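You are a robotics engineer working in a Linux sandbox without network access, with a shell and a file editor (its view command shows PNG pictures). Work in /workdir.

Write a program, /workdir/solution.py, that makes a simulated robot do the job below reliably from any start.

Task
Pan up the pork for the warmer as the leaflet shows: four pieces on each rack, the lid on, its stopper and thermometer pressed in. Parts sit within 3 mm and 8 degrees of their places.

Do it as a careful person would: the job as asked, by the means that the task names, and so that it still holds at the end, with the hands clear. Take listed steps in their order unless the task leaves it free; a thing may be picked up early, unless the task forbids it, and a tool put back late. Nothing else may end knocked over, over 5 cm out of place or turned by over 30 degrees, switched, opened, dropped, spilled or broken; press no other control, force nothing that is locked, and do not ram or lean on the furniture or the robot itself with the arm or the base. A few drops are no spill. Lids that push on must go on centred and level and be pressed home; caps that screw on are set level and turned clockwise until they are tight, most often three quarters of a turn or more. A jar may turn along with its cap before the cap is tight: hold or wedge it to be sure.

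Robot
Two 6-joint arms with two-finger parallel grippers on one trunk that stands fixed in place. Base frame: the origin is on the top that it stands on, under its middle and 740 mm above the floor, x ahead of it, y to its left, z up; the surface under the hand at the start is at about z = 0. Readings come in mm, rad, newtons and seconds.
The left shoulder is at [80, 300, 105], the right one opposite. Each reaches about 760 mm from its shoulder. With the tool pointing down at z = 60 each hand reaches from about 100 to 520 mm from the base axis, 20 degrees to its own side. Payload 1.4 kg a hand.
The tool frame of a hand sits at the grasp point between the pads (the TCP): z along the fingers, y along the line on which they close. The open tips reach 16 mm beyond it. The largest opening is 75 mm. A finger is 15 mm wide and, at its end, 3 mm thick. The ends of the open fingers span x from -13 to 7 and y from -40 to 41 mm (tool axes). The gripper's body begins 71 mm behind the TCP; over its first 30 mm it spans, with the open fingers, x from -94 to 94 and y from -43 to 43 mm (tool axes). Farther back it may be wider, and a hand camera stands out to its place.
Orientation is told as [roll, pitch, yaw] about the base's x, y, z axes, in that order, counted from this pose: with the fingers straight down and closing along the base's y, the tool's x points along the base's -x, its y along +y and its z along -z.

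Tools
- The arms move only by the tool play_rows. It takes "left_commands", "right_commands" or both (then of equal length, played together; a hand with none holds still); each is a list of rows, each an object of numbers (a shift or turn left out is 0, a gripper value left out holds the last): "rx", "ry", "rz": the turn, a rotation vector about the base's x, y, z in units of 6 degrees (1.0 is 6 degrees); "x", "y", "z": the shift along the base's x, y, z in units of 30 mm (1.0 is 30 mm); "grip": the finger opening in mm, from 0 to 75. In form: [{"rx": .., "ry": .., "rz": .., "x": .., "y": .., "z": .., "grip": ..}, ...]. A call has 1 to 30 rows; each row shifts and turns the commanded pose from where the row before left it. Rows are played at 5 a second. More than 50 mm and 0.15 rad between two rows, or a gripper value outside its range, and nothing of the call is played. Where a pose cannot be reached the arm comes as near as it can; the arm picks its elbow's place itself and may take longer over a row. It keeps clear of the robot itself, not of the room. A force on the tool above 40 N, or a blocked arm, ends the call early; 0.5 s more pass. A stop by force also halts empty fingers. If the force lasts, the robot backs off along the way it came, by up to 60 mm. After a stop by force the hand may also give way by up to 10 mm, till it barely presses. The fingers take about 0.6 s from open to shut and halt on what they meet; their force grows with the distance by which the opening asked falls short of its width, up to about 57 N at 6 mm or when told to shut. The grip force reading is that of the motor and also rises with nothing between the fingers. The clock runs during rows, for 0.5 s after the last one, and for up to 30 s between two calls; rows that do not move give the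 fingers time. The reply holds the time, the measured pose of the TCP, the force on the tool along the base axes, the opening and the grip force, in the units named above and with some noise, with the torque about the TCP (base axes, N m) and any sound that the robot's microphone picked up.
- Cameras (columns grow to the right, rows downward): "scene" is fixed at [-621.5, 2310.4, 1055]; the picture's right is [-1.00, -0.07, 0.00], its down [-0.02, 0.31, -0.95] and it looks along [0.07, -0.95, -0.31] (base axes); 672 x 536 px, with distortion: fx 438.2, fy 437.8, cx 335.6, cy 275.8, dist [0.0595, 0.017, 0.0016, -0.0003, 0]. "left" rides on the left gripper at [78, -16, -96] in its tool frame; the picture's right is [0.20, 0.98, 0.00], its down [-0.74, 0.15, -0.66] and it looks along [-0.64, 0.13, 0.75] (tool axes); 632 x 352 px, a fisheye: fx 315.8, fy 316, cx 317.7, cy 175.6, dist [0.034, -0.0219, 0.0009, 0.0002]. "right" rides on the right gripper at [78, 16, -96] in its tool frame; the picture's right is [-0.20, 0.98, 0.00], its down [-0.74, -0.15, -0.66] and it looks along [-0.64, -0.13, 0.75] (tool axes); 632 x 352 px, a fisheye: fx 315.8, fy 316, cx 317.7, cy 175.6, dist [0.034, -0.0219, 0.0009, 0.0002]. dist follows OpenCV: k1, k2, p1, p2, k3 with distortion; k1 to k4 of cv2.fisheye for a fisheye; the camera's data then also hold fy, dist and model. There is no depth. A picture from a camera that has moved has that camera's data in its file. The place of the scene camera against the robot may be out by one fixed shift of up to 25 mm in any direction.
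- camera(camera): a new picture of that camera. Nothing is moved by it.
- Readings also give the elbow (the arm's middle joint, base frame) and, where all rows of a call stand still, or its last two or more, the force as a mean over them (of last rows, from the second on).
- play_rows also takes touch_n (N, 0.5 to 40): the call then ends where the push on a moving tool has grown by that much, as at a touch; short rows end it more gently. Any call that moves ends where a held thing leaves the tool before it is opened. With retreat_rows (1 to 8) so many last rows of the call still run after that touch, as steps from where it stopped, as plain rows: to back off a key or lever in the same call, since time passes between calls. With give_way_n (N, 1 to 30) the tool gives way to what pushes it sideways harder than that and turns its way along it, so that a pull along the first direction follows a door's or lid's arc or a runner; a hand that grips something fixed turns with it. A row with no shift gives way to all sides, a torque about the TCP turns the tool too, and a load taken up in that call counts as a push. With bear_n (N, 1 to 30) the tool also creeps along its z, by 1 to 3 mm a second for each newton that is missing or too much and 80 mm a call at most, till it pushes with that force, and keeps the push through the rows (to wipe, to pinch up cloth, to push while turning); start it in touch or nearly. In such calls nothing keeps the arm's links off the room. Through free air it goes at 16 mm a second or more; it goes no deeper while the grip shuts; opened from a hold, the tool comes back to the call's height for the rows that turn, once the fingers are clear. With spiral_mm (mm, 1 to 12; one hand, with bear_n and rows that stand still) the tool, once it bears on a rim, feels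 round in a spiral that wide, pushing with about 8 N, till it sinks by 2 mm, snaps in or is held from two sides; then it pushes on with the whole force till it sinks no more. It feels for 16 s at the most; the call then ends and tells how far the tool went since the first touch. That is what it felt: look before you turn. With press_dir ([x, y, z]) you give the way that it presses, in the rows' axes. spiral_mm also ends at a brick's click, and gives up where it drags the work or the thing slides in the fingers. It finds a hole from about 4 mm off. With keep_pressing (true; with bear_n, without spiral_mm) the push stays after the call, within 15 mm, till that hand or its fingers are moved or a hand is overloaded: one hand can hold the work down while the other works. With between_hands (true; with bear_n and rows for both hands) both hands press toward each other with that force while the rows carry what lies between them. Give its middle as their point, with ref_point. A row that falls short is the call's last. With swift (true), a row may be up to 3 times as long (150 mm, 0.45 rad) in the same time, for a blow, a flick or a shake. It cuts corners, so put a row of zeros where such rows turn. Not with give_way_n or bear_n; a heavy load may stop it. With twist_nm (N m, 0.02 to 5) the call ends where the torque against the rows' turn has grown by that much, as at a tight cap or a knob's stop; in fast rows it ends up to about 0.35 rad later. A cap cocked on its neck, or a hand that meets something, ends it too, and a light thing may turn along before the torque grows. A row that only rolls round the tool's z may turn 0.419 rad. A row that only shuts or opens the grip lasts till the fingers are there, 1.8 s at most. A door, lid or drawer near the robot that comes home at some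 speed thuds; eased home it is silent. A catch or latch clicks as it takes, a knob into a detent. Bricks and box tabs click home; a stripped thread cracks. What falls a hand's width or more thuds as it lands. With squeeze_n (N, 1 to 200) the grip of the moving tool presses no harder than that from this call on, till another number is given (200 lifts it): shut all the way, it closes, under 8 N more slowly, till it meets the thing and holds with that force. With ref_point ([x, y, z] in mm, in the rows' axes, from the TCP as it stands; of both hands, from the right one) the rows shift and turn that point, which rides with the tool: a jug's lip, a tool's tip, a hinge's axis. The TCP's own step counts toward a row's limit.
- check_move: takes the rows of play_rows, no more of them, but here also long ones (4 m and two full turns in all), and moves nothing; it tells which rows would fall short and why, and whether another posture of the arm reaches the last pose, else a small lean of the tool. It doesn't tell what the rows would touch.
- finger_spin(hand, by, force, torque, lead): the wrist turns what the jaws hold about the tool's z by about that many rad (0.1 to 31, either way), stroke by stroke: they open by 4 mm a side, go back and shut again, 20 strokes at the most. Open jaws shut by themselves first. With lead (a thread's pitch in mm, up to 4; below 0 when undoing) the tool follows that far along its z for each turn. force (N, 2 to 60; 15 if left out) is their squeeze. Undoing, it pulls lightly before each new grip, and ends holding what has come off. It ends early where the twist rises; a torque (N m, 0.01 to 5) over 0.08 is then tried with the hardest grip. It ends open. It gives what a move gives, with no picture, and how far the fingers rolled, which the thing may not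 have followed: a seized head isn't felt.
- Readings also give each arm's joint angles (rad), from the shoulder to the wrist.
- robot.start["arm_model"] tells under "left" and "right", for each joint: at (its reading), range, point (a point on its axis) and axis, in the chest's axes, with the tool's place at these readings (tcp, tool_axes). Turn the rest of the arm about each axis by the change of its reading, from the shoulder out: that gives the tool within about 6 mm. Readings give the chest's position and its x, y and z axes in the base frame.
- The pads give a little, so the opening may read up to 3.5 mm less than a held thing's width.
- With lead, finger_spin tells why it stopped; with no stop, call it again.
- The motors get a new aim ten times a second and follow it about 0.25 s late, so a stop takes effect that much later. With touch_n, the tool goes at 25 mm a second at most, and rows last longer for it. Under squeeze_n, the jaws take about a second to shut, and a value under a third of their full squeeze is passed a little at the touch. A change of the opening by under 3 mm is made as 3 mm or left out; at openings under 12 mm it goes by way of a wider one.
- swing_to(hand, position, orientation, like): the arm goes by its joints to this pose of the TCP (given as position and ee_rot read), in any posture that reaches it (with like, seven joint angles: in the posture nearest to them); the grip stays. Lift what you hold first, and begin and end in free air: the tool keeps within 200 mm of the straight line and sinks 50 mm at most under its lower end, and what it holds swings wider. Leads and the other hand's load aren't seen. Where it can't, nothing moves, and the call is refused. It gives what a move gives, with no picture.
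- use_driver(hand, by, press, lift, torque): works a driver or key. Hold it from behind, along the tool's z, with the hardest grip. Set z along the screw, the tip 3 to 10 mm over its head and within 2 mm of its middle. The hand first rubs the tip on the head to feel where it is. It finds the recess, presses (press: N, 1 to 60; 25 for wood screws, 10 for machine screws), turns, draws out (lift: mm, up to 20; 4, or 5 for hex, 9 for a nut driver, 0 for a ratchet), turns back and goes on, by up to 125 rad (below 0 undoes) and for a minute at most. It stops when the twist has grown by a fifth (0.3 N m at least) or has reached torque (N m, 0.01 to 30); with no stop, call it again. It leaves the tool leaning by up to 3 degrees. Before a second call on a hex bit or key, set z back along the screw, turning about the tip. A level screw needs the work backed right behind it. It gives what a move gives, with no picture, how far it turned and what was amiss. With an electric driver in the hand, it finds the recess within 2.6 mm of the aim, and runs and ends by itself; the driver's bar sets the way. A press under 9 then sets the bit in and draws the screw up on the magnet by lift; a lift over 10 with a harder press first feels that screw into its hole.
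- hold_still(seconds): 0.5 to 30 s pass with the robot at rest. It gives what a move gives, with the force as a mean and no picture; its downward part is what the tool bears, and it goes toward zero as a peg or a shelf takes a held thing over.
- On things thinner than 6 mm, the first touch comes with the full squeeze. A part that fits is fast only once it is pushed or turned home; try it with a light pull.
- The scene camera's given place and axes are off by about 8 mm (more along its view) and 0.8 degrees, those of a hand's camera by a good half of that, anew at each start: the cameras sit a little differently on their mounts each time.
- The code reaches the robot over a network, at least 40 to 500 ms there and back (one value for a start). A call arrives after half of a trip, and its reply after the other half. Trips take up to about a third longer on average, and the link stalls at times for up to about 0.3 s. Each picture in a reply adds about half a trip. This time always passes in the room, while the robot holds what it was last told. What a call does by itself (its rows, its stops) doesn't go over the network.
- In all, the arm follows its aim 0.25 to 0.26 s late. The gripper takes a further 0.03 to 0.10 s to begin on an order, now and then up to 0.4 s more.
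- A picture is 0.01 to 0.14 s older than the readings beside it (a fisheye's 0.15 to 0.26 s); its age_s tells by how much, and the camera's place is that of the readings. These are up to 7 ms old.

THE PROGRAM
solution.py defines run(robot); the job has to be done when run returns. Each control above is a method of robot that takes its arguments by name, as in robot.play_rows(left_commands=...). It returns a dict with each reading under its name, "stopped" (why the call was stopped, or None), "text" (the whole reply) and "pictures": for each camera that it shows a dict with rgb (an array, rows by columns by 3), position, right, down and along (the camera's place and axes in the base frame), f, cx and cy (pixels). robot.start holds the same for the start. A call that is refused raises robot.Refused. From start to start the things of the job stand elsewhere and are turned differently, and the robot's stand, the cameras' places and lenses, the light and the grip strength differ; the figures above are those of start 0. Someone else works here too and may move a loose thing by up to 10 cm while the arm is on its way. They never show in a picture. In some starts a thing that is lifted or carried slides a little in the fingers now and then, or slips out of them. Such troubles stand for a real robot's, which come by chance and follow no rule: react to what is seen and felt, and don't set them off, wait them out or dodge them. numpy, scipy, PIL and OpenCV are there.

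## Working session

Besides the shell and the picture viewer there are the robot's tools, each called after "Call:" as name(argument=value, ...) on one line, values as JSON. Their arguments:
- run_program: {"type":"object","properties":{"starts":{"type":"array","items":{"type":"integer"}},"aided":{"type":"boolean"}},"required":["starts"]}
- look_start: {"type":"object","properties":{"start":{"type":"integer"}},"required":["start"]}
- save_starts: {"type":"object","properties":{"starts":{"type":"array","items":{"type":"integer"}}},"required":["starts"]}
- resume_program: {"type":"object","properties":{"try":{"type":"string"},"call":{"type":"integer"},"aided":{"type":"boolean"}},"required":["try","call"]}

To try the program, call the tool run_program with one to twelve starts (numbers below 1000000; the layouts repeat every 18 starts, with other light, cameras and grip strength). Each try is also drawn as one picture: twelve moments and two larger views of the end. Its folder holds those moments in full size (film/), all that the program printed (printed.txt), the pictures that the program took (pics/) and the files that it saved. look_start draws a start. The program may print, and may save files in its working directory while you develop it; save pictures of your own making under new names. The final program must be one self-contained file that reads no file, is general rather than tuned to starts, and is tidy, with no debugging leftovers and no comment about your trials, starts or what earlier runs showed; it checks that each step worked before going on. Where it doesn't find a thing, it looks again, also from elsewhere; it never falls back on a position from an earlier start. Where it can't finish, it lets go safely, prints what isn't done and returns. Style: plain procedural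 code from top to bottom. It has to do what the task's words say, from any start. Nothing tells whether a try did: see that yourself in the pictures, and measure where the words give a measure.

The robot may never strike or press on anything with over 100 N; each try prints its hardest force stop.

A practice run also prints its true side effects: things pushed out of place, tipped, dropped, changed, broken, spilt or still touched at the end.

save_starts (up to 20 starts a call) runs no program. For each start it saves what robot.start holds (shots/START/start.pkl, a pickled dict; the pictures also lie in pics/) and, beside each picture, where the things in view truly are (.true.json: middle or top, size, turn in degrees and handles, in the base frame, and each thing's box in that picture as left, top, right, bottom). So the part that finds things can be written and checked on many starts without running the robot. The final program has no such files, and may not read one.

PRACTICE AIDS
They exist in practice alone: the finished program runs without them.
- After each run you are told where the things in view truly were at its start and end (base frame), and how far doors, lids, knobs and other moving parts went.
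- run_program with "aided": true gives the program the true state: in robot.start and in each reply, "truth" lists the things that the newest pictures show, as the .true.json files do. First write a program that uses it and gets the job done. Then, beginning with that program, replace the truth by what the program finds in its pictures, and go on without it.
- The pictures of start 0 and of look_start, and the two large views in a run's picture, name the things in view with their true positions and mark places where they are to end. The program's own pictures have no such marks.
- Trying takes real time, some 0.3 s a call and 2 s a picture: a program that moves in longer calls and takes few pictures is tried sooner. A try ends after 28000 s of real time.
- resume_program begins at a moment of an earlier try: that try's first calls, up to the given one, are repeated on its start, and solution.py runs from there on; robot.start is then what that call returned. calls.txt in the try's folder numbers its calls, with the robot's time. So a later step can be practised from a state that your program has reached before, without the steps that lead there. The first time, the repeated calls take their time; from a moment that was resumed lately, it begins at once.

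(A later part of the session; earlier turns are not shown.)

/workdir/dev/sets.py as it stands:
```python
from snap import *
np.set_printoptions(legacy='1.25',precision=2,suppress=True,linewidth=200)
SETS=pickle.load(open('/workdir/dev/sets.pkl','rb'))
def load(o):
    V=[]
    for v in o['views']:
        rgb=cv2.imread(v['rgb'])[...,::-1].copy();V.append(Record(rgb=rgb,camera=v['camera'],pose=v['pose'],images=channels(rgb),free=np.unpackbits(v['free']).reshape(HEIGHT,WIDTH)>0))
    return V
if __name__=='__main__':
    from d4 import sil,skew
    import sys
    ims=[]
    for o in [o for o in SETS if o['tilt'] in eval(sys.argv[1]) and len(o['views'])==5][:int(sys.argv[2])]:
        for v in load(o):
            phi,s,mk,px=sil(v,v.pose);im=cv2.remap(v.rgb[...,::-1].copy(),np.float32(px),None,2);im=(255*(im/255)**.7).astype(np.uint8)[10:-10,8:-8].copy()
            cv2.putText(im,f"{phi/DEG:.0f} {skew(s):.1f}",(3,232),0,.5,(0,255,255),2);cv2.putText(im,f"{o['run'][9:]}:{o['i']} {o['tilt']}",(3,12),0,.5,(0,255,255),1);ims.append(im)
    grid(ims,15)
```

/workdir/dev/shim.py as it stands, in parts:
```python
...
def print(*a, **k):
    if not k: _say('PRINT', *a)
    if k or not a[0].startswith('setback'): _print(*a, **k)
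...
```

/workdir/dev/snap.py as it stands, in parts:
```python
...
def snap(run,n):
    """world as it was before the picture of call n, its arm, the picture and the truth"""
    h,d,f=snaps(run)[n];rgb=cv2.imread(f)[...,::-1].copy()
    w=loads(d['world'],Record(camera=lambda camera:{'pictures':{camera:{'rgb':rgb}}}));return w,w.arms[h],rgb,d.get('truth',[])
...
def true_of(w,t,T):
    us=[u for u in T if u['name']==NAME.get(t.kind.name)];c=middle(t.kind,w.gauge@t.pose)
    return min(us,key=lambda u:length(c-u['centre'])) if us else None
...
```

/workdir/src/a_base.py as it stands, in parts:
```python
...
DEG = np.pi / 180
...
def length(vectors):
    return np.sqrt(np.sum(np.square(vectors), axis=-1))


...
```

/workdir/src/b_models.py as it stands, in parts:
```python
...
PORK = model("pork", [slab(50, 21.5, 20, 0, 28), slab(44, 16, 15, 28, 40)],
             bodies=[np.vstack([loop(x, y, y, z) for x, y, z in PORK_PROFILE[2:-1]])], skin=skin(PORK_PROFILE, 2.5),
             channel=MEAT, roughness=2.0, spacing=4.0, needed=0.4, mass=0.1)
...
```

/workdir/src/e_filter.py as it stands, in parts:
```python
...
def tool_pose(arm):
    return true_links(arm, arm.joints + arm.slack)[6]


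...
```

```bash
cd /workdir; cat src/i_look.py; cat dev/shim.py dev/mk.sh; ls src dev
```

```text
# ------------------------------------------------------------------ looking

SURVEY = [((-1.4, -0.2, 1.4, 1.4, 1.2, 1.9), 75), ((-1.3, 0.5, 0.7, 1.4, 0.8, 1.9), 75),
          ((-0.5, -0.4, 1.8, 1.4, 0.7, 1.9), 75), ((-0.7, 0.0, 1.4, 1.3, 0.6, 1.9), 0),
          ((0.3, 0.4, 0.8, 1.4, 1.1, 1.9), 0), ((0.3, 0.1, 1.3, 1.2, 0.7, 1.9), 0),
          ((0.3, -0.3, 1.75, 1.4, 1.57, 0.0), 75), ((1.2, -0.6, 2.0, 1.4, 2.6, -1.9), 0),
          ((0.2, -0.2, 1.7, 1.4, 2.5, -1.9), 0), ((-0.6, -0.1, 1.5, 1.4, 2.2, -1.5), 75)]
WANDER = np.array([0.25, 0.25, 0.05, 0.02 * DEG, 0.02 * DEG, 0.1 * DEG])
PLAY_IN_THE_FINGERS = np.array([1.2, 0.4, 1.2, 1 * DEG, 2.5 * DEG, 1.5 * DEG])


def missing(world):
    return [thing for thing in world.things if thing.pose is None]


def note_table(world):
    """The table reaches at least as far to the sides as the things on it."""
    sides = np.concatenate([carry(thing.pose, hull(thing.kind))[:, 1] for thing in world.things if thing.pose is not None])
    world.table = np.array([(0, sides.min()), (WALL_X - 20, sides.max())])


def tour(world, stray=0.0):
    """Pictures of the whole table from both hands."""
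    views = []
    for arm in (world.arms["right"], world.arms["left"]):
        make_room(world, arm)
        for posture, opening in SURVEY:
            travel(world, arm, posture + stray * world.random.uniform(-1, 1, 6), opening)
            views.append(take_view(world, arm))
            if opening:
                find_camera_mount(arm, views[-1])
    return views


def find_missing(world, views):
    """Search pictures for the things that have no pose; the large ones first, for the others may stand on them."""
    for small in (False, True):
        things = [thing for thing in missing(world) if (thing.kind.name in SMALL) == small]
        if things:
            identify(world, views, things, sight_table(world, views, things))


def survey(world):
    """Find all things and the errors of the arms."""
    for kind in WANTED:
        add_thing(world, kind)
    world.unexplored = [(shift(), np.array([slab(350, 900, 0, 0, 100, 480)]))]
    views = tour(world)
    landmarks = [thing for thing in world.things if thing.kind in (PAN, GRATE, LOW_RACK, TALL_RACK)]
    candidates = sight_table(world, views, landmarks)
    calibrate(world, landmarks, candidates)
    identify(world, views, landmarks, candidates)
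    find_missing(world, views)
    if missing(world):
        find_missing(world, tour(world, 0.1))
    world.unexplored = []
    note_table(world)


def follow(world, view, thing):
    """Search a picture for a thing that is no longer where it was; what it carries goes along."""
    memory, before = remember(world), thing.pose
    floor = before[2, 3] if thing.place else 0.0
    for sighting in sightings(world, view, [thing], before[:3, 3], 140, floor):
        if adopt(world, thing, sighting):
            if thing.kind.period == np.pi:
                thing.pose = headed_like(thing.pose, before)
            for rider in riders(world, thing):
                forget(world, rider, thing.pose @ inverse(before) @ rider.pose, NEAR / 2)
            return True
        recall(world, memory)
    return False


def skin_in_sight(world, view, thing):
    """The points of a piece's skin that a picture shows squarely, and which of them look like meat."""
    samples = carry_edges(thing.pose, thing.kind.skin)
    samples = samples[np.sum(unit(view.camera[:3, 3] - samples[:, :3]) * samples[:, 9:12], 1) > 0.4]
    points = samples[in_sight(view, samples, blinds(world, thing)[0]), :3]
    if len(points) < 0.25 * len(samples):
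        return points[:0], np.zeros(0, bool)
    return points, sample(view.images[MEAT], project(carry(inverse(view.camera), points))) > 0.5


def mottle_at(view, points):
    """The pattern of meat at points in the tool frame, scaled so that equal patterns have the product 1."""
    values = sample(view.images[MOTTLE], project(carry(inverse(view.arm.camera), points)))
    return unit(values - values.mean(-1, keepdims=True))


def note_mottle(world, arm, thing):
    """Note how the piece that has just been taken looks; false if there is no meat between the fingers."""
    view = take_view(world, arm)
    points, is_meat = skin_in_sight(world, view, thing)
    thing.marks = carry(inverse(tool_pose(arm)), points[is_meat])
    thing.mottle = mottle_at(view, thing.marks) if is_meat.any() else None
    return is_meat.sum() >= 0.5 * len(points)


def track_grip(view, thing):
    """See by its mottle how a held piece has slid and turned between the fingers."""
    if thing.mottle is None:
        return False
    best = np.zeros(3)
    for size, counts in ((1, (9, 9, 21)), (0.3, (7, 7, 11)), (0.08, (5, 5, 7))):
        tries = best + size * np.array(list(product(*(np.linspace(-1, 1, count) for count in counts))))
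        moves = turn(1, tries[:, 2] * 40 * DEG)
        moves[:, [0, 2], 3] = 12 * tries[:, :2]
        matches = mottle_at(view, carry(moves, thing.marks)) @ thing.mottle
        index = np.argmax(matches - 0.12 * length(tries) ** 2)
        best = tries[index]
    thing.match = matches[index]
    if matches[index] > 0.45:
        thing.grip = moves[index] @ thing.first_grip
        thing.pose = tool_pose(view.arm) @ thing.grip
    return matches[index] > 0.45


def refit_grip(world, view, thing):
    """See how the held thing sits in the fingers; if it is not as it was taken, it has slid."""
    tool = view.camera @ inverse(view.arm.camera)
    expected = tool @ thing.first_grip
    lever = np.kron(np.eye(2), tool[:3, :3])
    lever[:3, 3:] = np.cross(tool[:3, :3].T, expected[:3, 3] - carry(tool, 8 * UP[None])).T
    noise = fit_noise(thing.kind, expected[:3, 3] - view.camera[:3, 3])
    for slid, looseness in enumerate((1, np.array([6, 1, 6, 2, 4, 2]))):
        spread = lever @ np.diag((looseness * PLAY_IN_THE_FINGERS) ** 2) @ lever.T
        found = fit(view, thing.kind, expected, spread + noise, blinds(world, thing))
        if found.score > thing.kind.needed and found.surprise < 16:
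            if slid or is_exact(thing.kind):
                thing.pose = nudge(expected, spread @ np.linalg.solve(spread + noise, found.step))
                thing.grip = inverse(tool) @ thing.pose
            if slid:
                thing.first_grip = thing.grip
            return True
    return False


def verify(world, view, thing):
    """Whether a picture shows a thing where it is expected, and whether it shows clearly that it has gone."""
    if thing.kind is PORK:
        _, is_meat = skin_in_sight(world, view, thing)
        return is_meat.sum() > 0.6 * len(is_meat), is_meat.sum() < 0.4 * len(is_meat)
    found = (observe if is_exact(thing.kind) else examine)(world, view, thing)
    return found.good, found.share > 0.6 and found.score < 0.4 * thing.kind.needed


def look(world, arm, wanted=None):
    """Take a picture and bring all that it shows up to date; what has clearly gone, or is wanted, is searched for."""
    view, lost = take_view(world, arm), []
    for thing in sorted(world.things, key=lambda thing: (thing.kind.roughness, thing.kind is PAN)):
        thing.seen = False
        if thing is arm.held:
            thing.seen = track_grip(view, thing) if thing.kind is PORK else refit_grip(world, view, thing)
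        elif thing.pose is not None and not thing.covered and length(thing.pose[:3, 3] - view.camera[:3, 3]) < 480:
            loosen(world, thing, WANDER)
            thing.seen, gone = verify(world, view, thing)
            if (gone and not thing.place) or (thing is wanted and not thing.seen and thing.kind is not PORK):
                lost.append(thing)
    for thing in lost:
        thing.seen = follow(world, view, thing)
        thing.checked = False
    return view


def viewpoint(world, points, distance, directions, stray, used):
    """An empty hand and a posture from which it sees some points, from near one of the directions but a new one."""
    centre, offers = points.mean(0), []
    screens = solids(thing for thing in world.things if thing.kind.opaque)
    for arm in [arm for arm in world.arms.values() if not arm.held]:
        wished = unit(world.random.choice(directions, 8000))
        away = unit(world.random.normal(wished, (stray, stray, 0)))
        cameras = np.tile(np.eye(4), (len(away), 1, 1))
        cameras[:, :3, :3] = Rotation.random(len(away), world.random).as_matrix()
        cameras[:, :3, 3] = centre + away * distance * world.random.uniform(0.9, 1.25, (len(away), 1))
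        joints = joints_for(arm, cameras @ inverse(arm.camera))
        good = np.flatnonzero((joint_room(joints) > 0.08) & (np.sum(cameras[:, :3, 2] * away, 1) < -0.6))
        hidden = 1 - in_picture(Record(camera=cameras[good], free=free_pixels(arm)), points).mean(1)
        sight_lines = centre + away[good, None] * np.linspace(60, distance, 12)[:, None]
        costs = 5000 * hidden + length((joints[good] - arm.joints) * LEVERS) + 500 * length(away - wished)[good] ** 2
        costs += sum(800 * np.exp(-(length(away[good] - side) / 0.4) ** 2) for side in used)
        costs += 2000 * (distance_to(screens, sight_lines, 5).min(1) < 5)
        costs += 500 * like_failures(arm, cameras[good] @ inverse(arm.camera)) + 600 * (joints[good, 2] < BENT_ELBOW)
        free = clearance(arm, joints[good], obstacles(world), arm.opening) > MARGIN_ON_THE_WAY
        offers += [(cost, arm, joints[index], away[index]) for cost, index in zip(costs[free], good[free])]
    if not offers and stray < 0.5:
        return viewpoint(world, points, distance, directions, stray + 0.2, used)
    if not offers:
        raise Setback("no place to look from")
    _, arm, posture, side = min(offers, key=lambda offer: offer[0])
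    used.append(side)
    return arm, posture


def surroundings(thing, margin):
    """A grid of points at half a thing's height that reaches beyond it by a margin."""
    half = (np.abs(thing.kind.slabs[:, :2]) + thing.kind.slabs[:, 3:5] + thing.kind.slabs[:, 6:7]).max(0) + margin
    grid = np.array(list(product(np.linspace(-1, 1, 9) * half[0], np.linspace(-1, 1, 5) * half[1], [0])))
    return carry(thing.pose, grid + middle(thing.kind, shift()))


def look_at(world, thing, points, distance, directions=(UP,), stray=0.02, used=None):
    """Go and look at a thing from where these points are in view."""
    arm, posture = viewpoint(world, points, distance, directions, stray, [] if used is None else used)
    make_room(world, arm)
    travel(world, arm, posture)
    return look(world, arm, thing)


def inspect(world, thing):
    """Measure a thing from straight above; if it isn't there, look from several sides and at last on the whole table."""
    near, before, used = 190 if thing.kind.name in SMALL else 280, thing.pose, []
    for margin, distance, stray in ((10, near, 0.02), (30, 240, 0.4), (80, 320, 0.4), (80, 320, 0.4), (80, 320, 0.4)):
        view = look_at(world, thing, surroundings(thing, margin), distance, stray=stray, used=used)
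        if thing.kind is PORK:
            found = examine(world, view, thing)
            thing.seen = (found.good and found.surprise < 10) or follow(world, view, thing) or thing.seen
        if thing.seen:
            break
    else:
        thing.pose = thing.place = None
        return find_missing(world, tour(world, 0.1))
    if thing.kind is PORK and len(used) == 1:
        measure_pork(world, view, thing)
    if thing.kind.twins and not riders(world, thing):
        aim(world, view)
        thing.pose = thing.pose @ best_twin(view, thing.kind, thing.pose, blinds(world, thing))[0]
    if thing.kind is LID and thing.place:
        points = np.vstack([surroundings(thing, 10), surroundings(thing.place.parent, 20)])
        corners = np.array(list(product((-0.5, 0.5), (-0.5, 0.5), [0.75]))) @ thing.pose[:3, :3].T
        look_at(world, thing, points, 360, corners, 0.1)
    thing.checked = len(used) == 1 or length((thing.pose - before)[:3, 3]) < 5




# ---- development shim
import pickle as _pk, time as _tm, io as _io, os as _os, traceback as _tb
_RESUME = None
_MODE = None
_CAP = 1500
_KINDS = {k.name: k for k in WANTED}
_NAME = {'pan': 'small roaster pan', 'low rack': 'low pan rack', 'tall rack': 'tall pan rack', 'lid': 'domed pan lid', 'grate': 'cooling grate', 'pork': 'pork piece', 'stopper': 'vent stopper', 'thermometer': 'pan thermometer', 'leaflet': 'leaflet'}
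class _P(_pk.Pickler):
    def persistent_id(s, o):
        if o is Record: return 'Record'
        if isinstance(o, _Proxy): return 'robot'
        if isinstance(o, Record) and hasattr(o, 'slabs'): return o.name
def _dumps(w):
    b = _io.BytesIO(); _P(b).dump(w); return b.getvalue()
def _loads(b, robot=None):
    u = _pk.Unpickler(_io.BytesIO(b)); u.persistent_load = lambda k: Record if k == 'Record' else robot if k == 'robot' else _KINDS[k]; return u.load()
_D = Record(world=None, robot=None, out=None, clock=0)
def _say(*a):
    if _D.out: print(f'[{_D.robot.n} {_D.clock:.0f}s]', *a, file=_D.out, flush=True)
class _Proxy:
    def __init__(s, robot):
        s._r = robot; s.start = robot.start; s.Refused = robot.Refused; s.n = 0; s.truth = []; s.all = []
        s.f = open('log.pkl', 'wb'); s._put('start', {}, robot.start)
    def _put(s, name, args, r):
        d = {k: v for k, v in r.items() if k != 'pictures'}
        d['pictures'] = {h: {k: v for k, v in p.items() if k != 'rgb'} for h, p in r.get('pictures', {}).items()}
        if name == 'camera' and _D.world is not None and hasattr(_D.world, 'table'): d['world'] = _dumps(_D.world)
        if name == 'camera': s.truth = r.get('truth', []); s.all = s.truth + s.all
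        _D.clock = r.get('clock', _D.clock); s.last = d
        _pk.dump((s.n, name, args, d), s.f); s.f.flush()
    def __getattr__(s, name):
        def call(**k):
            s.n += 1
            if _D.clock > _CAP: _say('CAP'); _print('dev cap'); raise SystemExit
            try: r = getattr(s._r, name)(**k)
            except s.Refused as e:
                _say('REFUSED', name, e); raise
            s._put(name, k, r)
            if r.get('stopped') or 'out of reach' in r.get('text', '') or 'heard' in r.get('text', ''): _say('  TEXT', r.get('stopped'), '|', [l for l in r['text'].split('\n') if not l.startswith(('left_', 'right_', 'chest', 'clock', 'left joints', 'right joints', 'stopped'))], [r[h + '_wrist_force'] for h in SIDE if h + '_commands' in k])
            return r
        return call
def _true(w, t, pool=None):
    c = middle(t.kind, w.gauge @ t.pose)
    us = [u for u in (pool or _D.robot.truth) if u['name'] == _NAME.get(t.kind.name)]
    return min(us, key=lambda u: length(c - u['centre'])) if us else None
def _err(w, t, pool=None):
    u = _true(w, t, pool)
    if u is None: return 'no truth'
    p = w.gauge @ t.pose; e = middle(t.kind, p) - u['centre']; dy = ((heading(p) / DEG - u['yaw'] + 90) % 180 - 90) * (t.kind.period > 0)
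    return f"err {(turn(2, -heading(p))[:3, :3] @ e).round(1)} yaw {dy:.1f} tilt {np.arccos(min(p[2, 2], 1)) / DEG:.0f}/{u['tilt']}"
def _true_misfit(w, t):
    u, v = _true(w, t), _true(w, t.place.parent, _D.robot.all)
    if u is None or v is None: return ''
    y = heading(w.gauge @ t.place.parent.pose); y += ((v['yaw'] * DEG - y + np.pi / 2) % np.pi - np.pi / 2) * (abs((v['yaw'] * DEG - y + np.pi / 2) % np.pi - np.pi / 2) > .7 * DEG)
    rel = turn(2, -y)[:3, :3] @ (np.array(u['centre']) - v['centre'])
    return f"TRUE off {(rel[:2] - t.place.offset[:2, 3]).round(1)} z {u['foot_top_z']} yaw {(u['yaw'] - (y + heading(t.place.offset)) / DEG + 90) % 180 - 90:.0f} tilt {u['tilt']}"
def _wrap(name):
    def deco(f):
        g = globals()[name]; globals()[name] = lambda *a, **k: f(g, *a, **k)
    return deco
@_wrap('new_world')
def _(g, robot):
    _D.world = g(robot); _D.world.gauge = np.eye(4)
    if _RESUME:
        f = open(_RESUME[0] + '/log.pkl', 'rb')
        while True:
            n, name, a, d = _pk.load(f)
            if n > _RESUME[1]: break
            if 'world' in d: b = d['world']
            if n == _RESUME[1]: break
        _D.world = _loads(b, robot)
        if 'left_position' in robot.start: note(_D.world, robot.start)
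    return _D.world
@_wrap('steps_of_the_leaflet')
def _(g, w):
    new = g(w)
    if hasattr(w, 'steps'):
        for a, b in zip(sum(w.steps, []), sum(new, [])): vars(a).update(vars(b))
    else: w.steps = new
    return w.steps
@_wrap('survey')
def _(g, w):
    if _RESUME: return
    g(w); A, B = [], []
    for t in w.things:
        if t.pose is not None and t.kind in (PAN, GRATE, LOW_RACK, TALL_RACK, LID) and _true(w, t, _D.robot.all): A.append(t.pose[:2, 3]); B.append(_true(w, t, _D.robot.all)['centre'][:2])
    if len(A) > 2:
        A = np.array(A); B = np.array(B); a = A - A.mean(0); b = B - B.mean(0)
        w.gauge = shift(*B.mean(0)) @ turn(2, np.arctan2((a[:, 0] * b[:, 1] - a[:, 1] * b[:, 0]).sum(), (a * b).sum())) @ shift(*-A.mean(0))
    _say('SURVEY cpu %.0f' % _tm.process_time(), [t.kind.name for t in missing(w)])
    for t in w.things:
        if t.pose is not None: _say('   ', t.kind.name, t.pose[:3, 3].round(), round(heading(t.pose) / DEG), _err(w, t, _D.robot.all))
@_wrap('choose_transfer')
def _(g, w, things, places):
    p = g(w, things, places)
    if np.isinf(p.cost): _say('NO PLAN', p.thing.kind.name); return p
    T = p.thing.pose @ p.grasp
    _say('PLAN', p.arm.hand, p.thing.kind.name, w.things.index(p.thing), p.thing.pose[:3, 3].round(), '->', pose_of(p.place)[:3, 3].round(), '' if p.place.parent else 'RELAY', 'cost %.1f lean %.0f tilt %.0f' % (p.cost, np.arccos(-T[2, 2]) / DEG, np.arcsin(T[2, 1]) / DEG), 'cpu %.0f' % _tm.process_time())
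    return p
_fits = []
@_wrap('examine')
def _(g, w, v, t, *a):
    f = g(w, v, t, *a); _fits.append((t, f)); return f
@_wrap('refit_grip')
def _(g, w, v, t):
    before = t.grip; r = g(w, v, t); d = difference(t.grip, before); _say('  held', r, d[:3].round(1), (d[3:] / DEG).round(1), _err(w, t)); return r
@_wrap('track_grip')
def _(g, v, t):
    r = g(v, t); d = difference(t.grip @ inverse(t.first_grip), np.eye(4)); _say('  track', r, '%.2f' % getattr(t, 'match', 0), d[[0, 2]].round(1), round(d[4] / DEG), _err(_D.world, t)); return r
@_wrap('note_mottle')
def _(g, w, arm, t):
    r = g(w, arm, t); _say('  mottle', r, len(t.marks), _err(w, t)); return r
@_wrap('press')
def _(g, w, arm, *a):
    t = arm.held; p = t.pose; n = _D.robot.n; r = g(w, arm, *a); _say('PRESS', r, 'calls', _D.robot.n - n, 'from z %.1f' % p[2, 3], 'moved', (t.pose - p)[:3, 3].round(1)); return r
@_wrap('follow')
def _(g, w, v, t):
    b = t.pose; r = g(w, v, t); _say('  FOLLOW', t.kind.name, w.things.index(t), r, (t.pose - b)[:3, 3].round(1), _err(w, t)); return r
@_wrap('look')
def _(g, w, arm, wanted=None):
    _fits.clear(); v = g(w, arm, wanted)
    _say('  look', ' '.join(f"{t.kind.name[:3]}{'' if f.good else '!'}:{f.share:.1f}/{f.score:.2f}/{f.surprise:.0f}" for t, f in _fits if f.share > .15), '|', wanted and f'{wanted.kind.name} {wanted.seen} {_err(w, wanted)}')
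    return v
@_wrap('settle')
def _(g, w, arm, tool, *a):
    e0 = difference(tool_pose(arm), tool); n = _D.robot.n; r = g(w, arm, tool, *a); e = difference(tool_pose(arm), tool)
    _say('  settle', _D.robot.n - n, '' if r else 'BLOCKED', e0[:3].round(1), e[:3].round(1), '%.1f deg' % (length(e[3:]) / DEG), _D.robot.last.get(arm.hand + '_wrist_force')); return r
@_wrap('grip')
def _(g, w, arm, *a):
    g(w, arm, *a); _say('  grip', a, arm.opening, _D.robot.last[arm.hand + '_grip_force'])
@_wrap('release')
def _(g, w, arm, *a):
    t = arm.held; g(w, arm, *a)
    if t.place: _say('PLACED', t.kind.name, (misfit(t) / [1, 1, DEG]).round(1), _true_misfit(w, t))
@_wrap('inspect')
def _(g, w, t):
    b = _err(w, t, _D.robot.all[:0]); g(w, t)
    if t.pose is not None: _say('INSPECT', t.kind.name, w.things.index(t), b, '=>', _err(w, t), *(((misfit(t) / [1, 1, DEG]).round(1), _true_misfit(w, t)) if t.place else ()))
@_wrap('measure_pork')
def _(g, w, v, t):
    r = g(w, v, t); _say('  MEASURE', r, (inverse(t.pose) @ v.camera)[:3, 3].round()); return r
@_wrap('assemble')
def _(g, w):
    if _MODE == 'roll':
        places = steps_of_the_leaflet(w)[1]; low = places[0].parent; pan = w.steps[0][0].parent
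        places = [Record(kind=PORK, parent=pan, offset=shift(x, 0, 65) @ turn(2, np.pi / 2), rise=50) for x in (-40, 40)]
        tilt = lambda t: _true(w, t, _D.robot.all)['tilt']
        def views(t, tag):
            for phi in (-55, -28, 28, 55):
                try: look_at(w, t, surroundings(t, 10), 185, [turn(2, heading(t.pose))[:3, :3] @ [0, -np.sin(phi * DEG), np.cos(phi * DEG)]], 0.06); _say('VIEW', w.things.index(t), phi, tilt(t), tag)
                except Setback as e: _say('PRINT', e)
        ts = loose(w, PORK); w.random.shuffle(ts)
        for t in sorted(ts, key=lambda t: (tilt(t) < 40, t.pose[2, 3] > 3)):
            for k in range(4):
                try:
                    inspect(w, t); _say('VIEW', w.things.index(t), 0, tilt(t), k)
                    if k == 0 or tilt(t) > 40: views(t, k)
                    if k == 3: break
                    sign = np.random.choice([-1, 1]); before = tilt(t)
                    for a in (65, 55, 45) if before < 40 else np.random.permutation([35, 45, 55, 65]):
                        plans = tipping(w, t, places, sign * a * DEG)
                        if plans: break
                    if not plans: _say('TIP none'); break
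                    p = cheapest(plans); T = t.pose @ p.grasp
                    _say('PLAN tip', p.arm.hand, p.place.offset[:3, 3].round(), 'cost %.1f lean %.0f tilt %.0f' % (p.cost, np.arccos(-T[2, 2]) / DEG, np.arcsin(T[2, 1]) / DEG))
                    attempt(w, p); _say('TIP', w.things.index(t), before, sign * a, '->', tilt(t))
                except Setback as e: _say('PRINT', e)
        return []
    if _MODE == 'lid':
        choose_lid_heading(w, [s[0] for s in steps_of_the_leaflet(w)[4:]])
        for places in steps_of_the_leaflet(w)[4:]:
            if not fill(w, places): break
        return []
    return g(w)
@_wrap('recover')
def _(g, *a):
    _say('RECOVER', _tb.format_exc().strip().split('\n')[-1]); return g(*a)
@_wrap('best_twin')
def _(g, v, k, p, h):
    r = g(v, k, p, h)
    if _D.world and hasattr(_D.world, 'table') and not np.allclose(r[0], np.eye(4)): _say('  TWIN', k.name, r[0][:2, 3], round(r[1].score, 2))
    return r
_print = print
def print(*a, **k):
    if not k: _say('PRINT', *a)
    if k or not a[0].startswith('setback'): _print(*a, **k)
_run = run
def run(robot):
    np.set_printoptions(precision=2, suppress=True, linewidth=200)
    t = _tm.time(); _D.robot = _Proxy(robot); _D.out = open('dev.txt', 'w')
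    try: _run(_D.robot)
    except SystemExit: pass
    except BaseException: _say(_tb.format_exc()); raise
    _say('END real %.0f s, cpu %.0f s' % (_tm.time() - t, _tm.process_time()))
#!/bin/bash
# [MODE=x] mk.sh [run call] : development build;  mk.sh final : clean build
cd /workdir
cat src/[a-y]_*.py > solution.py
[ "$1" = final ] && exit
cat dev/shim.py >> solution.py
[ -n "$1" ] && sed -i "s|^_RESUME = None|_RESUME = ('/workdir/runs/$1', $2)|" solution.py
[ -n "$CAP" ] && sed -i "s|^_CAP = .*|_CAP = $CAP|" solution.py
[ -n "$MODE" ] && sed -i "s|^_MODE = None|_MODE = '$MODE'|" solution.py
python3 -c "import solution"
dev:
b1.py
b2.py
ba.pkl
ba.py
c1.py
cal_start11.pkl
cal_start4.pkl
cam.py
cv1.py
d1.py
d10.py
d11.py
d2.py
d3.py
d4.py
d5.py
d6.py
d7.py
d8.py
d9.py
data.py
e1.py
e2.py
e3.py
e4.py
e5.py
e6.py
e7.py
e8.py
ed.py
f1.py
f2.py
f3.py
f4.py
fr1.py
fr2.py
fr3.py
fr4.py
g1.py
g2.py
g3.py
g4.py
g5.py
geo.py
h.py
h2.py
items.py
k1.py
k10.py
k2.py
k3.py
k4.py
k5.py
k6.py
k7.py
k8.py
k9.py
kin.py
layouts.py
lcal.pkl
lcal.py
lcal2.pkl
lcal2.py
leaf.py
lfit.py
lfit2.py
lib.py
logs.py
m.py
mk.sh
mont.py
mount.py
moves.py
mt2.py
o1.py
p1.py
p2.py
p3.py
p4.py
p5.py
q1.py
q2.py
q3.py
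q4.py
q5.py
q6.py
q7.py
q8.py
r.py
s1.py
s2.py
sc1.py
sc2.py
sets.pkl
sets.py
shim.py
snap.py
sv.py
sv2.py
sv3.py
sv4.py
t.py
t1.py
t10.py
t2.py
t3.py
t4.py
t5.py
t6.py
t7.py
t8.py
t9.py
th1.py
th2.py
tr.py
tr1.py
u1.py
u2.py
u3.py
u4.py
u5.py
u6.py
u7.py
u8.py
u9.py
v.py
views.pkl
w1.py
w2.py
w3.py
w4.py
w5.py
w6.py
w7.py
w8.py
ws.py
xlib.py
z.py

src:
a_base.py
b_models.py
c_fit.py
d_search.py
e_filter.py
f_find.py
g_space.py
h_move.py
i_look.py
j_plan.py
k_handle.py
l_job.py
```

```bash
cd /workdir; cat dev/d4.py | head -60; cat dev/tr.py; echo; grep -nE "PLAN|TIP|PRINT|TEXT|RECOVER" runs/015_start27/dev.txt | awk -F'[][ ]' '{print}' | cut -c1-150 | sed -n 1,24p
```

```text
from snap import *
import glob,re,lib
np.set_printoptions(legacy='1.25',precision=2,suppress=True,linewidth=200)
def sil(v,pose):
    c=pose@shift(z=20);e=(inverse(c)@v.camera)[:3,3];phi=np.arctan2(-e[1],e[2]);P=c@turn(0,phi)
    grid=ground((0,0),64,0,.5)[:,58:-58];px=project(carry(inverse(v.camera)@P,grid))
    meat=sample(v.images[MEAT],px)>.5
    lab=cv2.connectedComponents(cv2.morphologyEx(np.uint8(meat),cv2.MORPH_OPEN,np.ones((5,5))))[1]
    m=lab==np.bincount(lab[lab>0],minlength=2).argmax();return phi,grid[m][:,:2],m,px
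def skew(s):
    s=s-s.mean(0);x,y=s.T;y=y-x*(x@y)/(x@x);return np.mean(y*x*x)/np.mean(x*x)
if __name__=='__main__':
  ims=[];R=[]
  for p in sorted(glob.glob('/workdir/runs/014_*')+glob.glob('/workdir/runs/009_*')):
    run=os.path.basename(p);L=open(p+'/dev.txt').read().split('\n')
    for l,m in zip(L,L[1:]):
        if 'MEASURE' in l and 'INSPECT pork' in m and 'TRUE' not in m:
            n=int(l[1:].split()[0]);i=int(m.split()[4])
            try: w,arm,rgb,T=snap(run,n)
            except Exception as e: continue
            t=w.things[i];v=take_view(w,arm);f=examine(w,v,t);u=true_of(w,t,T)
            if not f.good or u is None: continue
            phi,s,mk,px=sil(v,f.pose);k=skew(s);R.append((k,u['tilt'],u['centre'][2]))
            im=cv2.remap(rgb[...,::-1].copy(),np.float32(px),None,1);im=(255*(im/255)**.7).astype(np.uint8);cv2.drawContours(im,cv2.findContours(np.uint8(mk),0,1)[0],-1,(0,255,0),1)
            cv2.putText(im,f"{k:.2f} {u['tilt']}",(3,250),0,.55,(0,255,255),2);cv2.putText(im,f"{run[9:]}:{i}",(3,15),0,.55,(0,255,255),2);ims.append(im)
  R=np.array(R);print(len(R),R[R[:,1]<30,0].std(),np.sort(np.abs(R[R[:,1]<30,0]))[-8:],R[R[:,1]>30]);grid(ims[:52]+[im for im,r in zip(ims,R) if r[1]>30][:13],13)
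# tr.py run name : when a thing's true place changed
import sys; sys.path.insert(0,'dev')
from logs import *
last=None
for n,name,a,d in entries('runs/'+sys.argv[1]):
    for u in d.get('truth',[]) if name in('camera','start') else []:
        if sys.argv[2] in u['name']:
            c=np.r_[u['centre'],u['tilt']]
            if last is None or np.abs(c-last).max()>2: print('call',n,'(unchanged at',prev if last is not None else 0,')',c,u['yaw']);last=c
            prev=n

31:[53 121s] PLAN tip right [373.  75.   8.] cost 4.2 lean 27 tilt -26
46:[77 163s] TIP 12 124 -65 -> 0
51:[79 165s] PLAN tip left [380.  51.   8.] cost 4.0 lean 32 tilt 25
69:[107 211s] TIP 12 0 65 -> 0
74:[109 213s] PLAN tip right [386.  70.   8.] cost 4.5 lean 28 tilt 20
94:[139 265s] TIP 12 0 65 -> 0
111:[151 288s] PLAN tip right [410. -54.   8.] cost 4.3 lean 28 tilt 20
130:[179 329s] TIP 8 0 65 -> 0
135:[181 331s] PLAN tip right [370. -26.   8.] cost 4.4 lean 22 tilt -10
149:[208 376s] TIP 8 0 55 -> 55
155:[210 378s] PLAN tip left [389. -25.   8.] cost 3.9 lean 27 tilt -25
169:[241 427s] TIP 8 0 65 -> 64
194:[264 477s] PLAN tip right [351. -91.   8.] cost 3.9 lean 27 tilt -25
208:[291 518s] TIP 9 0 -65 -> 41
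222:[303 545s] PLAN tip left [378. 200.   8.] cost 4.0 lean 25 tilt 15
239:[327 581s] TIP 9 41 55 -> 0
244:[329 584s] PLAN tip left [352. 190.   8.] cost 3.7 lean 41 tilt -40
250:[337 598s]   TEXT stopped in row 5 (left hand): the held thing left the tool; the commanded pose is now the measured one | [] [[-0.1, 0.2, -0.2]]
251:[337 598s] PRINT setback: the left arm was stopped: stopped in row 5 (left hand): the held thing left the tool; the commanded pose is now the meas
252:[337 598s] RECOVER <run_path>.Setback: the left arm was stopped: stopped in row 5 (left hand): the held thing left the tool; the commanded pose is
257:[341 602s] TIP 9 0 -65 -> 0
274:[354 622s] PLAN tip right [340. 324.   8.] cost 4.1 lean 22 tilt 20
292:[386 680s] TIP 11 0 -65 -> 0
297:[388 682s] PLAN tip left [338. 359.   8.] cost 3.8 lean 20 tilt 20
```

```bash
cd /workdir; OMP_NUM_THREADS=1 python3 dev/tr.py 015_start27 stopper; OMP_NUM_THREADS=1 python3 dev/tr.py 015_start21 stopper;  OMP_NUM_THREADS=1 python3 dev/tr.py 015_start30 lid; grep -E "PLAN|TIP|PRINT|TEXT|RECOVER" runs/015_start21/dev.txt | cut -c1-150 | sed -n 1,8p; grep -E "^\[(39[0-9]|40[0-9]) " runs/015_start30/dev.txt | cut -c1-170
```

```text
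call 0 (unchanged at 0 ) [418. 113.  15.   0.] 156.0
call 137 (unchanged at 124 ) [446. 152.  12. 105.] 142.0
call 0 (unchanged at 0 ) [411.  36.  33.   0.] -29.0
call 81 (unchanged at 66 ) [415.  65.  14. 117.] 7.0
call 0 (unchanged at 0 ) [567. 236.  57.   0.] -98.0
call 404 (unchanged at 402 ) [636. 245.  57.   0.] -99.0
[53 126s] PLAN tip right [402. -27.  26.] cost 3.2 lean 14 tilt -14
[81 170s] TIP 11 0 55 -> 54
[83 172s] PLAN tip right [421. -15.  26.] cost 3.2 lean 25 tilt -25
[112 222s] TIP 11 0 -65 -> 0
[114 224s] PLAN tip right [427. -56.  26.] cost 3.7 lean 36 tilt 35
[141 269s] TIP 11 0 65 -> 0
[153 287s] PLAN tip right [ 125. -115.    8.] cost 4.2 lean 36 tilt 34
[163 308s]   TEXT stopped in row 8 (right hand): the held thing left the tool; the commanded pose is now the measured one | [] [[0.3, 1.1, -0.2]]
[390 770s]   track True 0.69 [-2.3  2.8] -2 err [-7.8 -2.9 -5.6] yaw 18.7 tilt 0/56
[390 770s]   look the:1.0/0.70/2 hol:0.5/0.58/12 | None
[392 773s]   settle 2  [ 0.6  0.1 -0.6] [-0.1  0.3  0.4] 0.3 deg [1.4, -0.1, -1.4]
[398 781s]   settle 5  [1.  0.  2.2] [-0.2  0.   0.3] 0.2 deg [-2.0, 0.3, -1.9]
[399 782s]   grip (55,) 54.6 0.2
[402 786s]   look the:1.0/0.75/2 pan!:0.2/0.38/5 hol:0.5/0.57/7 | pork False err [ 7.7 15.1  8. ] yaw 22.0 tilt 0/0
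[404 788s]   look lid!:0.4/0.00/4 sto:0.8/0.91/0 pan!:0.3/0.12/2 hol:0.3/0.44/1 | pork False err [ 7.7 15.1  8. ] yaw 22.0 tilt 0/0
[404 788s]   FOLLOW pork 11 False [0. 0. 0.] err [ 7.7 15.1  8. ] yaw 22.0 tilt 0/0
[406 792s]   look gra:0.2/0.67/1 lid!:0.5/-0.01/2 sto:0.7/0.93/1 hol:0.7/0.49/12 | pork False err [ 7.7 15.1  8. ] yaw 22.0 tilt 0/0
[406 792s]   FOLLOW pork 11 False [0. 0. 0.] err [ 7.7 15.1  8. ] yaw 22.0 tilt 0/0
[408 798s]   look gra:0.3/0.56/4 lid!:0.5/-0.00/7 sto:0.7/0.85/1 pan:0.4/0.67/2 hol:0.4/0.53/3 | pork True err [ 7.7 15.1  8. ] yaw 22.0 tilt 0/0
[408 798s]   FOLLOW pork 11 True [ -6.8 -19.5  -8. ] err [-2.4 -3.4  0. ] yaw 0.7 tilt 0/0
[408 798s] INSPECT pork 11 err [ 7.7 15.1  8. ] yaw 22.0 tilt 0/0 => err [-2.4 -3.4  0. ] yaw 0.7 tilt 0/0
[408 798s] TIP 11 0 55 -> 0
```

```bash
cd /workdir; cat dev/snap.py | head -40; cat dev/ed.py; head -30 dev/d10.py; ls runs | sed 's/_start.*//' | sort | uniq -c | tr '\n' ' '; df -h /workdir | tail -1
```

```text
from lib import *
import io
_KINDS={k.name:k for k in WANTED}
NAME={'pan':'small roaster pan','low rack':'low pan rack','tall rack':'tall pan rack','lid':'domed pan lid','grate':'cooling grate','pork':'pork piece','stopper':'vent stopper','thermometer':'pan thermometer','leaflet':'leaflet'}
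def loads(b,robot=None):
    u=pickle.Unpickler(io.BytesIO(b));u.persistent_load=lambda k:Record if k=='Record' else robot if k=='robot' else _KINDS[k];return u.load()
_R={}
def snaps(run):
    if run not in _R:
        L=[e for e in entries('/workdir/runs/'+run) if e[1]=='camera' and e[2]['camera']!='scene'];files=pics('/workdir/runs/'+run)
        files=files[len(files)-len(L):]
        _R[run]={n:(a['camera'],d,f) for (n,_,a,d),f in zip(L,files) if 'world' in d}
    return _R[run]
def snap(run,n):
    """world as it was before the picture of call n, its arm, the picture and the truth"""
    h,d,f=snaps(run)[n];rgb=cv2.imread(f)[...,::-1].copy()
    w=loads(d['world'],Record(camera=lambda camera:{'pictures':{camera:{'rgb':rgb}}}));return w,w.arms[h],rgb,d.get('truth',[])
def one(w,kind): return [t for t in w.things if t.kind is kind][0]
def true_of(w,t,T):
    us=[u for u in T if u['name']==NAME.get(t.kind.name)];c=middle(t.kind,w.gauge@t.pose)
    return min(us,key=lambda u:length(c-u['centre'])) if us else None
def label(im,s): cv2.putText(im,str(s),(5,im.shape[0]-8),0,.7,(0,255,255),2);return im
if __name__=='__main__':
    import sys
    kinds=[_KINDS[k.replace('_',' ')] for k in sys.argv[1].split(',')];ims=[]
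    for a in sys.argv[2:]:
        if 'start' in a: run=a;continue
        w,arm,rgb,T=snap(run,int(a));v=look(w,arm);aim(w,v);sets=[]
        for t in w.things:
            if t.kind in kinds and t.pose is not None:
                f=fit(v,t.kind,t.pose,np.diag([.3,.3,.3,.002,.002,.002])**2,blinds(w,t))
                if hasattr(f,'edges'): sets.append((f.edges,f.found))
        ims.append(label(show(rgb,sets,v.camera,1.5),a))
    grid(ims,2)
def sub(f,*pairs):
    f=f if '/' in f else '/workdir/src/'+f
    s=open(f).read()
    for a,b in pairs:
        assert s.count(a)==1,(f,a,s.count(a))
        s=s.replace(a,b)
    open(f,'w').write(s)
def between(f,a,b,new):
    f=f if '/' in f else '/workdir/src/'+f
    s=open(f).read();i=s.index(a);j=s.index(b,i) if b else len(s)
    open(f,'w').write(s[:i]+new+s[j:])
from sets import *
import time,sys
def patch(v,P,hx,hy,ch=MOTTLE):
    g=ground((0,0),hx,0,1)[:,hx-hy:hx+hy];pts=carry(P,g)
    return sample(v.images[ch],project(carry(inverse(v.camera),pts))),in_picture(v,pts).mean(),sample(v.images[MEAT],project(carry(inverse(v.camera),pts)))
def flat(V,pose,rho,hx=34,hy=12):
    best=[]
    P=pose@shift(z=20 if abs(rho)==180 else 22)@turn(0,rho*DEG)@shift(z=-20)
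    inc=[-unit(v.camera[:3,3]-P[:3,3])@P[:3,2] for v in V]
    U=[v for v,c in zip(V,inc) if c>.3]
    for a,b in zip(U,U[1:]):
        if length(unit(a.camera[:3,3]-P[:3,3])-unit(b.camera[:3,3]-P[:3,3]))<.25: continue
        s=-1
        for dz in (-2,0,2):
          for dr in (-6,0,6):
            for dp in (-3,0,3):
                Q=P@shift(z=dz)@turn(0,dr*DEG)@turn(1,dp*DEG);A,fa,_=patch(a,Q,hx,hy);B,fb,_=patch(b,Q,hx+4,hy+4)
                if min(fa,fb)>.9: s=max(s,cv2.matchTemplate(B,A,cv2.TM_CCOEFF_NORMED).max())
        best.append(s)
    return max(best,default=np.nan)
R=[]
for o in SETS:
    V=load(o);pose=V[min(2,len(V)-1)].pose
    r=[flat(V,pose,rho) for rho in (-124,-88,88,124,180)];R.append((o['tilt'],o['run'][9:],o['i'],np.array(r)))
for r in sorted(R,key=lambda r:r[0]): print(*r)
      1 002       1 003       2 004       1 005      12 006       3 007       4 008      12 009      10 010       1 011       1 012       1 013       4 014      12 015 /dev/vda        252G  5.5G   76G   7% /
```

```bash
cd /workdir; cat > dev/d12.py <<'E'
from snap import *
import glob
np.set_printoptions(legacy='1.25',precision=1,suppress=True,linewidth=200)
PINCH=((0,10,20,27,35,48,56,68,76,90),(41.0,42.2,43.7,44.0,43.6,43.0,41.4,40.4,38.1,38.1))
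R=[]
for p in sorted(glob.glob('/workdir/runs/01[45]_*')+glob.glob('/workdir/runs/009_*')):
    run=os.path.basename(p);L=open(p+'/dev.txt').read().split('\n')
    for l,m in zip(L,L[1:]):
        if 'grip (0, 25)' in l and 'mottle' in m:
            n=int(m[1:].split()[0])
            try: w,arm,rgb,T=snap(run,n)
            except Exception as e: continue
            tool=tool_pose(arm);t=min((t for t in w.things if t.kind is PORK and t.pose is not None),key=lambda t:length(t.pose[:3,3]-tool[:3,3]))
            u=true_of(w,t,T)
            if u is None: continue
            tilt=u['tilt'];c=tool[:3,1]
            R.append((int(run[:3]),int(run[9:]),n,tilt,abs(np.arcsin(c[2]))/DEG,np.arccos(-tool[2,2])/DEG,float(l.split()[-2]),u['centre'][2]))
R=np.array(R);np.save('dev/pinch.npy',R)
U=R[R[:,3]<30];res=U[:,6]-np.interp(U[:,4],*PINCH)
print(len(R),len(U))
for lo,hi in((0,5),(5,15),(15,24),(24,33),(33,50)):
    k=(U[:,4]>=lo)&(U[:,4]<hi);print(lo,hi,k.sum(),'%.2f %.2f'%(res[k].mean(),res[k].std()),np.sort(U[k,6])[[0,1,2,-3,-2,-1]])
print(U[np.abs(res)>1.7])
print(R[R[:,3]>=30][:,[1,2,3,4,6]].T)
E
OMP_NUM_THREADS=1 python3 dev/d12.py
```

```text
161 128
0 5 40 0.04 0.19 [40.7 40.8 40.9 41.4 41.5 41.5]
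5 15 13 0.35 0.54 [41.4 42.1 42.1 43.  43.  43.8]
15 24 35 0.06 0.30 [43.  43.2 43.2 44.1 44.1 44.3]
24 33 28 -0.05 0.85 [39.8 43.4 43.4 44.5 44.6 44.7]
33 50 12 -0.70 1.66 [38.4 39.9 43.2 43.8 43.9 44.1]
[[ 15.   24.  247.    1.   24.7  24.7  39.8  20. ]
 [ 15.   24.  377.    5.   35.   35.   39.9  21. ]
 [ 15.   27.  335.    7.   40.3  41.4  38.4  21. ]]
[[ 19.   19.   19.   20.   20.   21.   21.   21.   21.   23.   23.   23.   24.   24.   24.   24.   24.   25.   26.   26.   26.   27.   27.   28.   30.   30.   30.   30.   30.   30.   32.   34.
   34. ]
 [ 61.   92.  124.  219.  335.  184.  220.  307.  346.  184.  320.  348.   59.   97.  139.  218.  350.  198.  141.  221.  256.   60.  312.  242.   62.  103.  139.  184.  269.  307.  343.   60.
  122. ]
 [120.   43.   90.   89.   91.   88.  124.   88.   40.   91.   87.   89.  124.  179.  116.   88.   40.   89.   88.   89.  180.  123.   38.   87.  125.  180.  104.  116.   87.  117.   95.   89.
   87. ]
 [ 26.   30.   19.5  19.8  30.1   5.1   9.8  39.5   9.9  44.9  35.4  25.3  24.2  44.8  39.8  39.7  15.1  35.1   5.1  20.2   9.9  25.2  15.1  34.5  29.1  20.4  20.4   4.7  20.4  24.6  35.7  29.
   30.2]
 [ 38.2  40.7  40.7  40.4  41.6  38.2  41.7  44.   44.   41.9  39.7  44.3  43.6  42.   39.4  43.9  44.2  43.9  38.1  39.9  42.   39.   44.5  43.9  44.   43.2  38.1  41.3  42.4  37.6  39.   43.
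   40. ]]
```

```bash
cd /workdir; cat > dev/d13.py <<'E'
import json,glob,numpy as np
np.set_printoptions(legacy='1.25',precision=0,suppress=True,linewidth=200)
R=[]
for s in range(18):
    T=[]
    for f in glob.glob(f'shots/{s}/pics/*scene*.true.json')+glob.glob(f'shots/{s}/*scene*.true.json'):
        d=json.load(open(f));T=d if isinstance(d,list) else d.get('things',d)
    g=[u for u in T if 'grate' in u['name']]
    if not g: print(s,'none');continue
    g=g[0];a=np.radians(g['yaw']);M=np.array([[np.cos(a),np.sin(a)],[-np.sin(a),np.cos(a)]])
    for u in T:
        if 'pork' in u['name']:
            l=np.abs(M@(np.array(u['centre'][:2])-g['centre'][:2]));R.append((s,min(152-l[0],140-l[1]),u['tilt'],u['centre'][2]))
R=np.array(R);print(len(R));R=R[np.argsort(R[:,1])];print(R[R[:,1]<35].T)
E
python3 dev/d13.py
```

```text
141
[[   5.    1.   13.   15.    0.    2.    9.    8.   11.    9.    6.    7.   14.   11.   17.   14.   15.    4.    1.    1.    0.    0.   17.   12.    8.   10.    5.   13.   11.    0.    6.    3.
     3.   10.   12.    9.    2.   13.   16.    7.   16.   10.    7.    6.   12.    3.   10.    5.    0.   11.    8.    2.   16.    4.    8.    7.   12.   17.    5.   17.    1.   15.    5.   15.
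    14.   14.   11.   12.    1.   16.    5.   13.    0.    7.   13.   15.   17.   14.    0.    5.    5.]
 [-169. -152. -152. -151. -148. -140. -132. -128. -118. -110.  -92.  -91.  -89.  -87.  -71.  -66.  -64.  -62.  -61.  -59.  -59.  -58.  -58.  -58.  -57.  -57.  -56.  -55.  -55.  -53.  -52.  -52.
   -52.  -49.  -48.  -48.  -45.  -45.  -43.  -43.  -43.  -41.  -41.  -41.  -39.  -38.  -38.  -37.  -35.  -35.  -33.  -32.  -32.  -30.  -29.  -28.  -26.  -23.  -23.  -22.  -22.  -19.  -17.  -14.
   -13.  -10.   -8.   -6.    9.   14.   15.   15.   17.   23.   24.   25.   25.   26.   30.   33.   34.]
 [   0.    0.    0.    0.    0.    0.    0.    0.    0.    0.    0.    0.    0.    0.    0.    0.    0.    0.  124.    0.    0.    0.    0.    0.    0.    0.    0.    0.    0.    0.  124.    0.
     0.    0.  124.  124.    0.    0.   88.   88.    0.    0.    0.    0.  124.    0.   24.    0.   14.   14.    0.    0.    0.    0.    0.    0.   16.   17.   14.    0.    0.   19.   18.   17.
    19.   24.   19.   20.    0.    0.    0.    0.    0.    0.    0.    0.    0.    0.    0.    0.    0.]
 [  20.   20.   20.   20.   20.   20.   20.   20.   20.   20.   20.   20.   20.   20.   20.   20.   20.   20.   22.   20.   20.   20.   20.   20.   20.   20.   20.   20.   20.   20.   22.   20.
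    20.   20.   22.   22.   20.   20.   22.   22.   20.   20.   20.   20.   22.   20.   24.   20.   29.   29.   20.   20.   20.   20.   20.   20.   27.   31.   30.   20.   20.   32.   29.   31.
    31.   35.   32.   33.   38.   38.   38.   38.   38.   38.   38.   38.   38.   38.   38.   38.   38.]]
```

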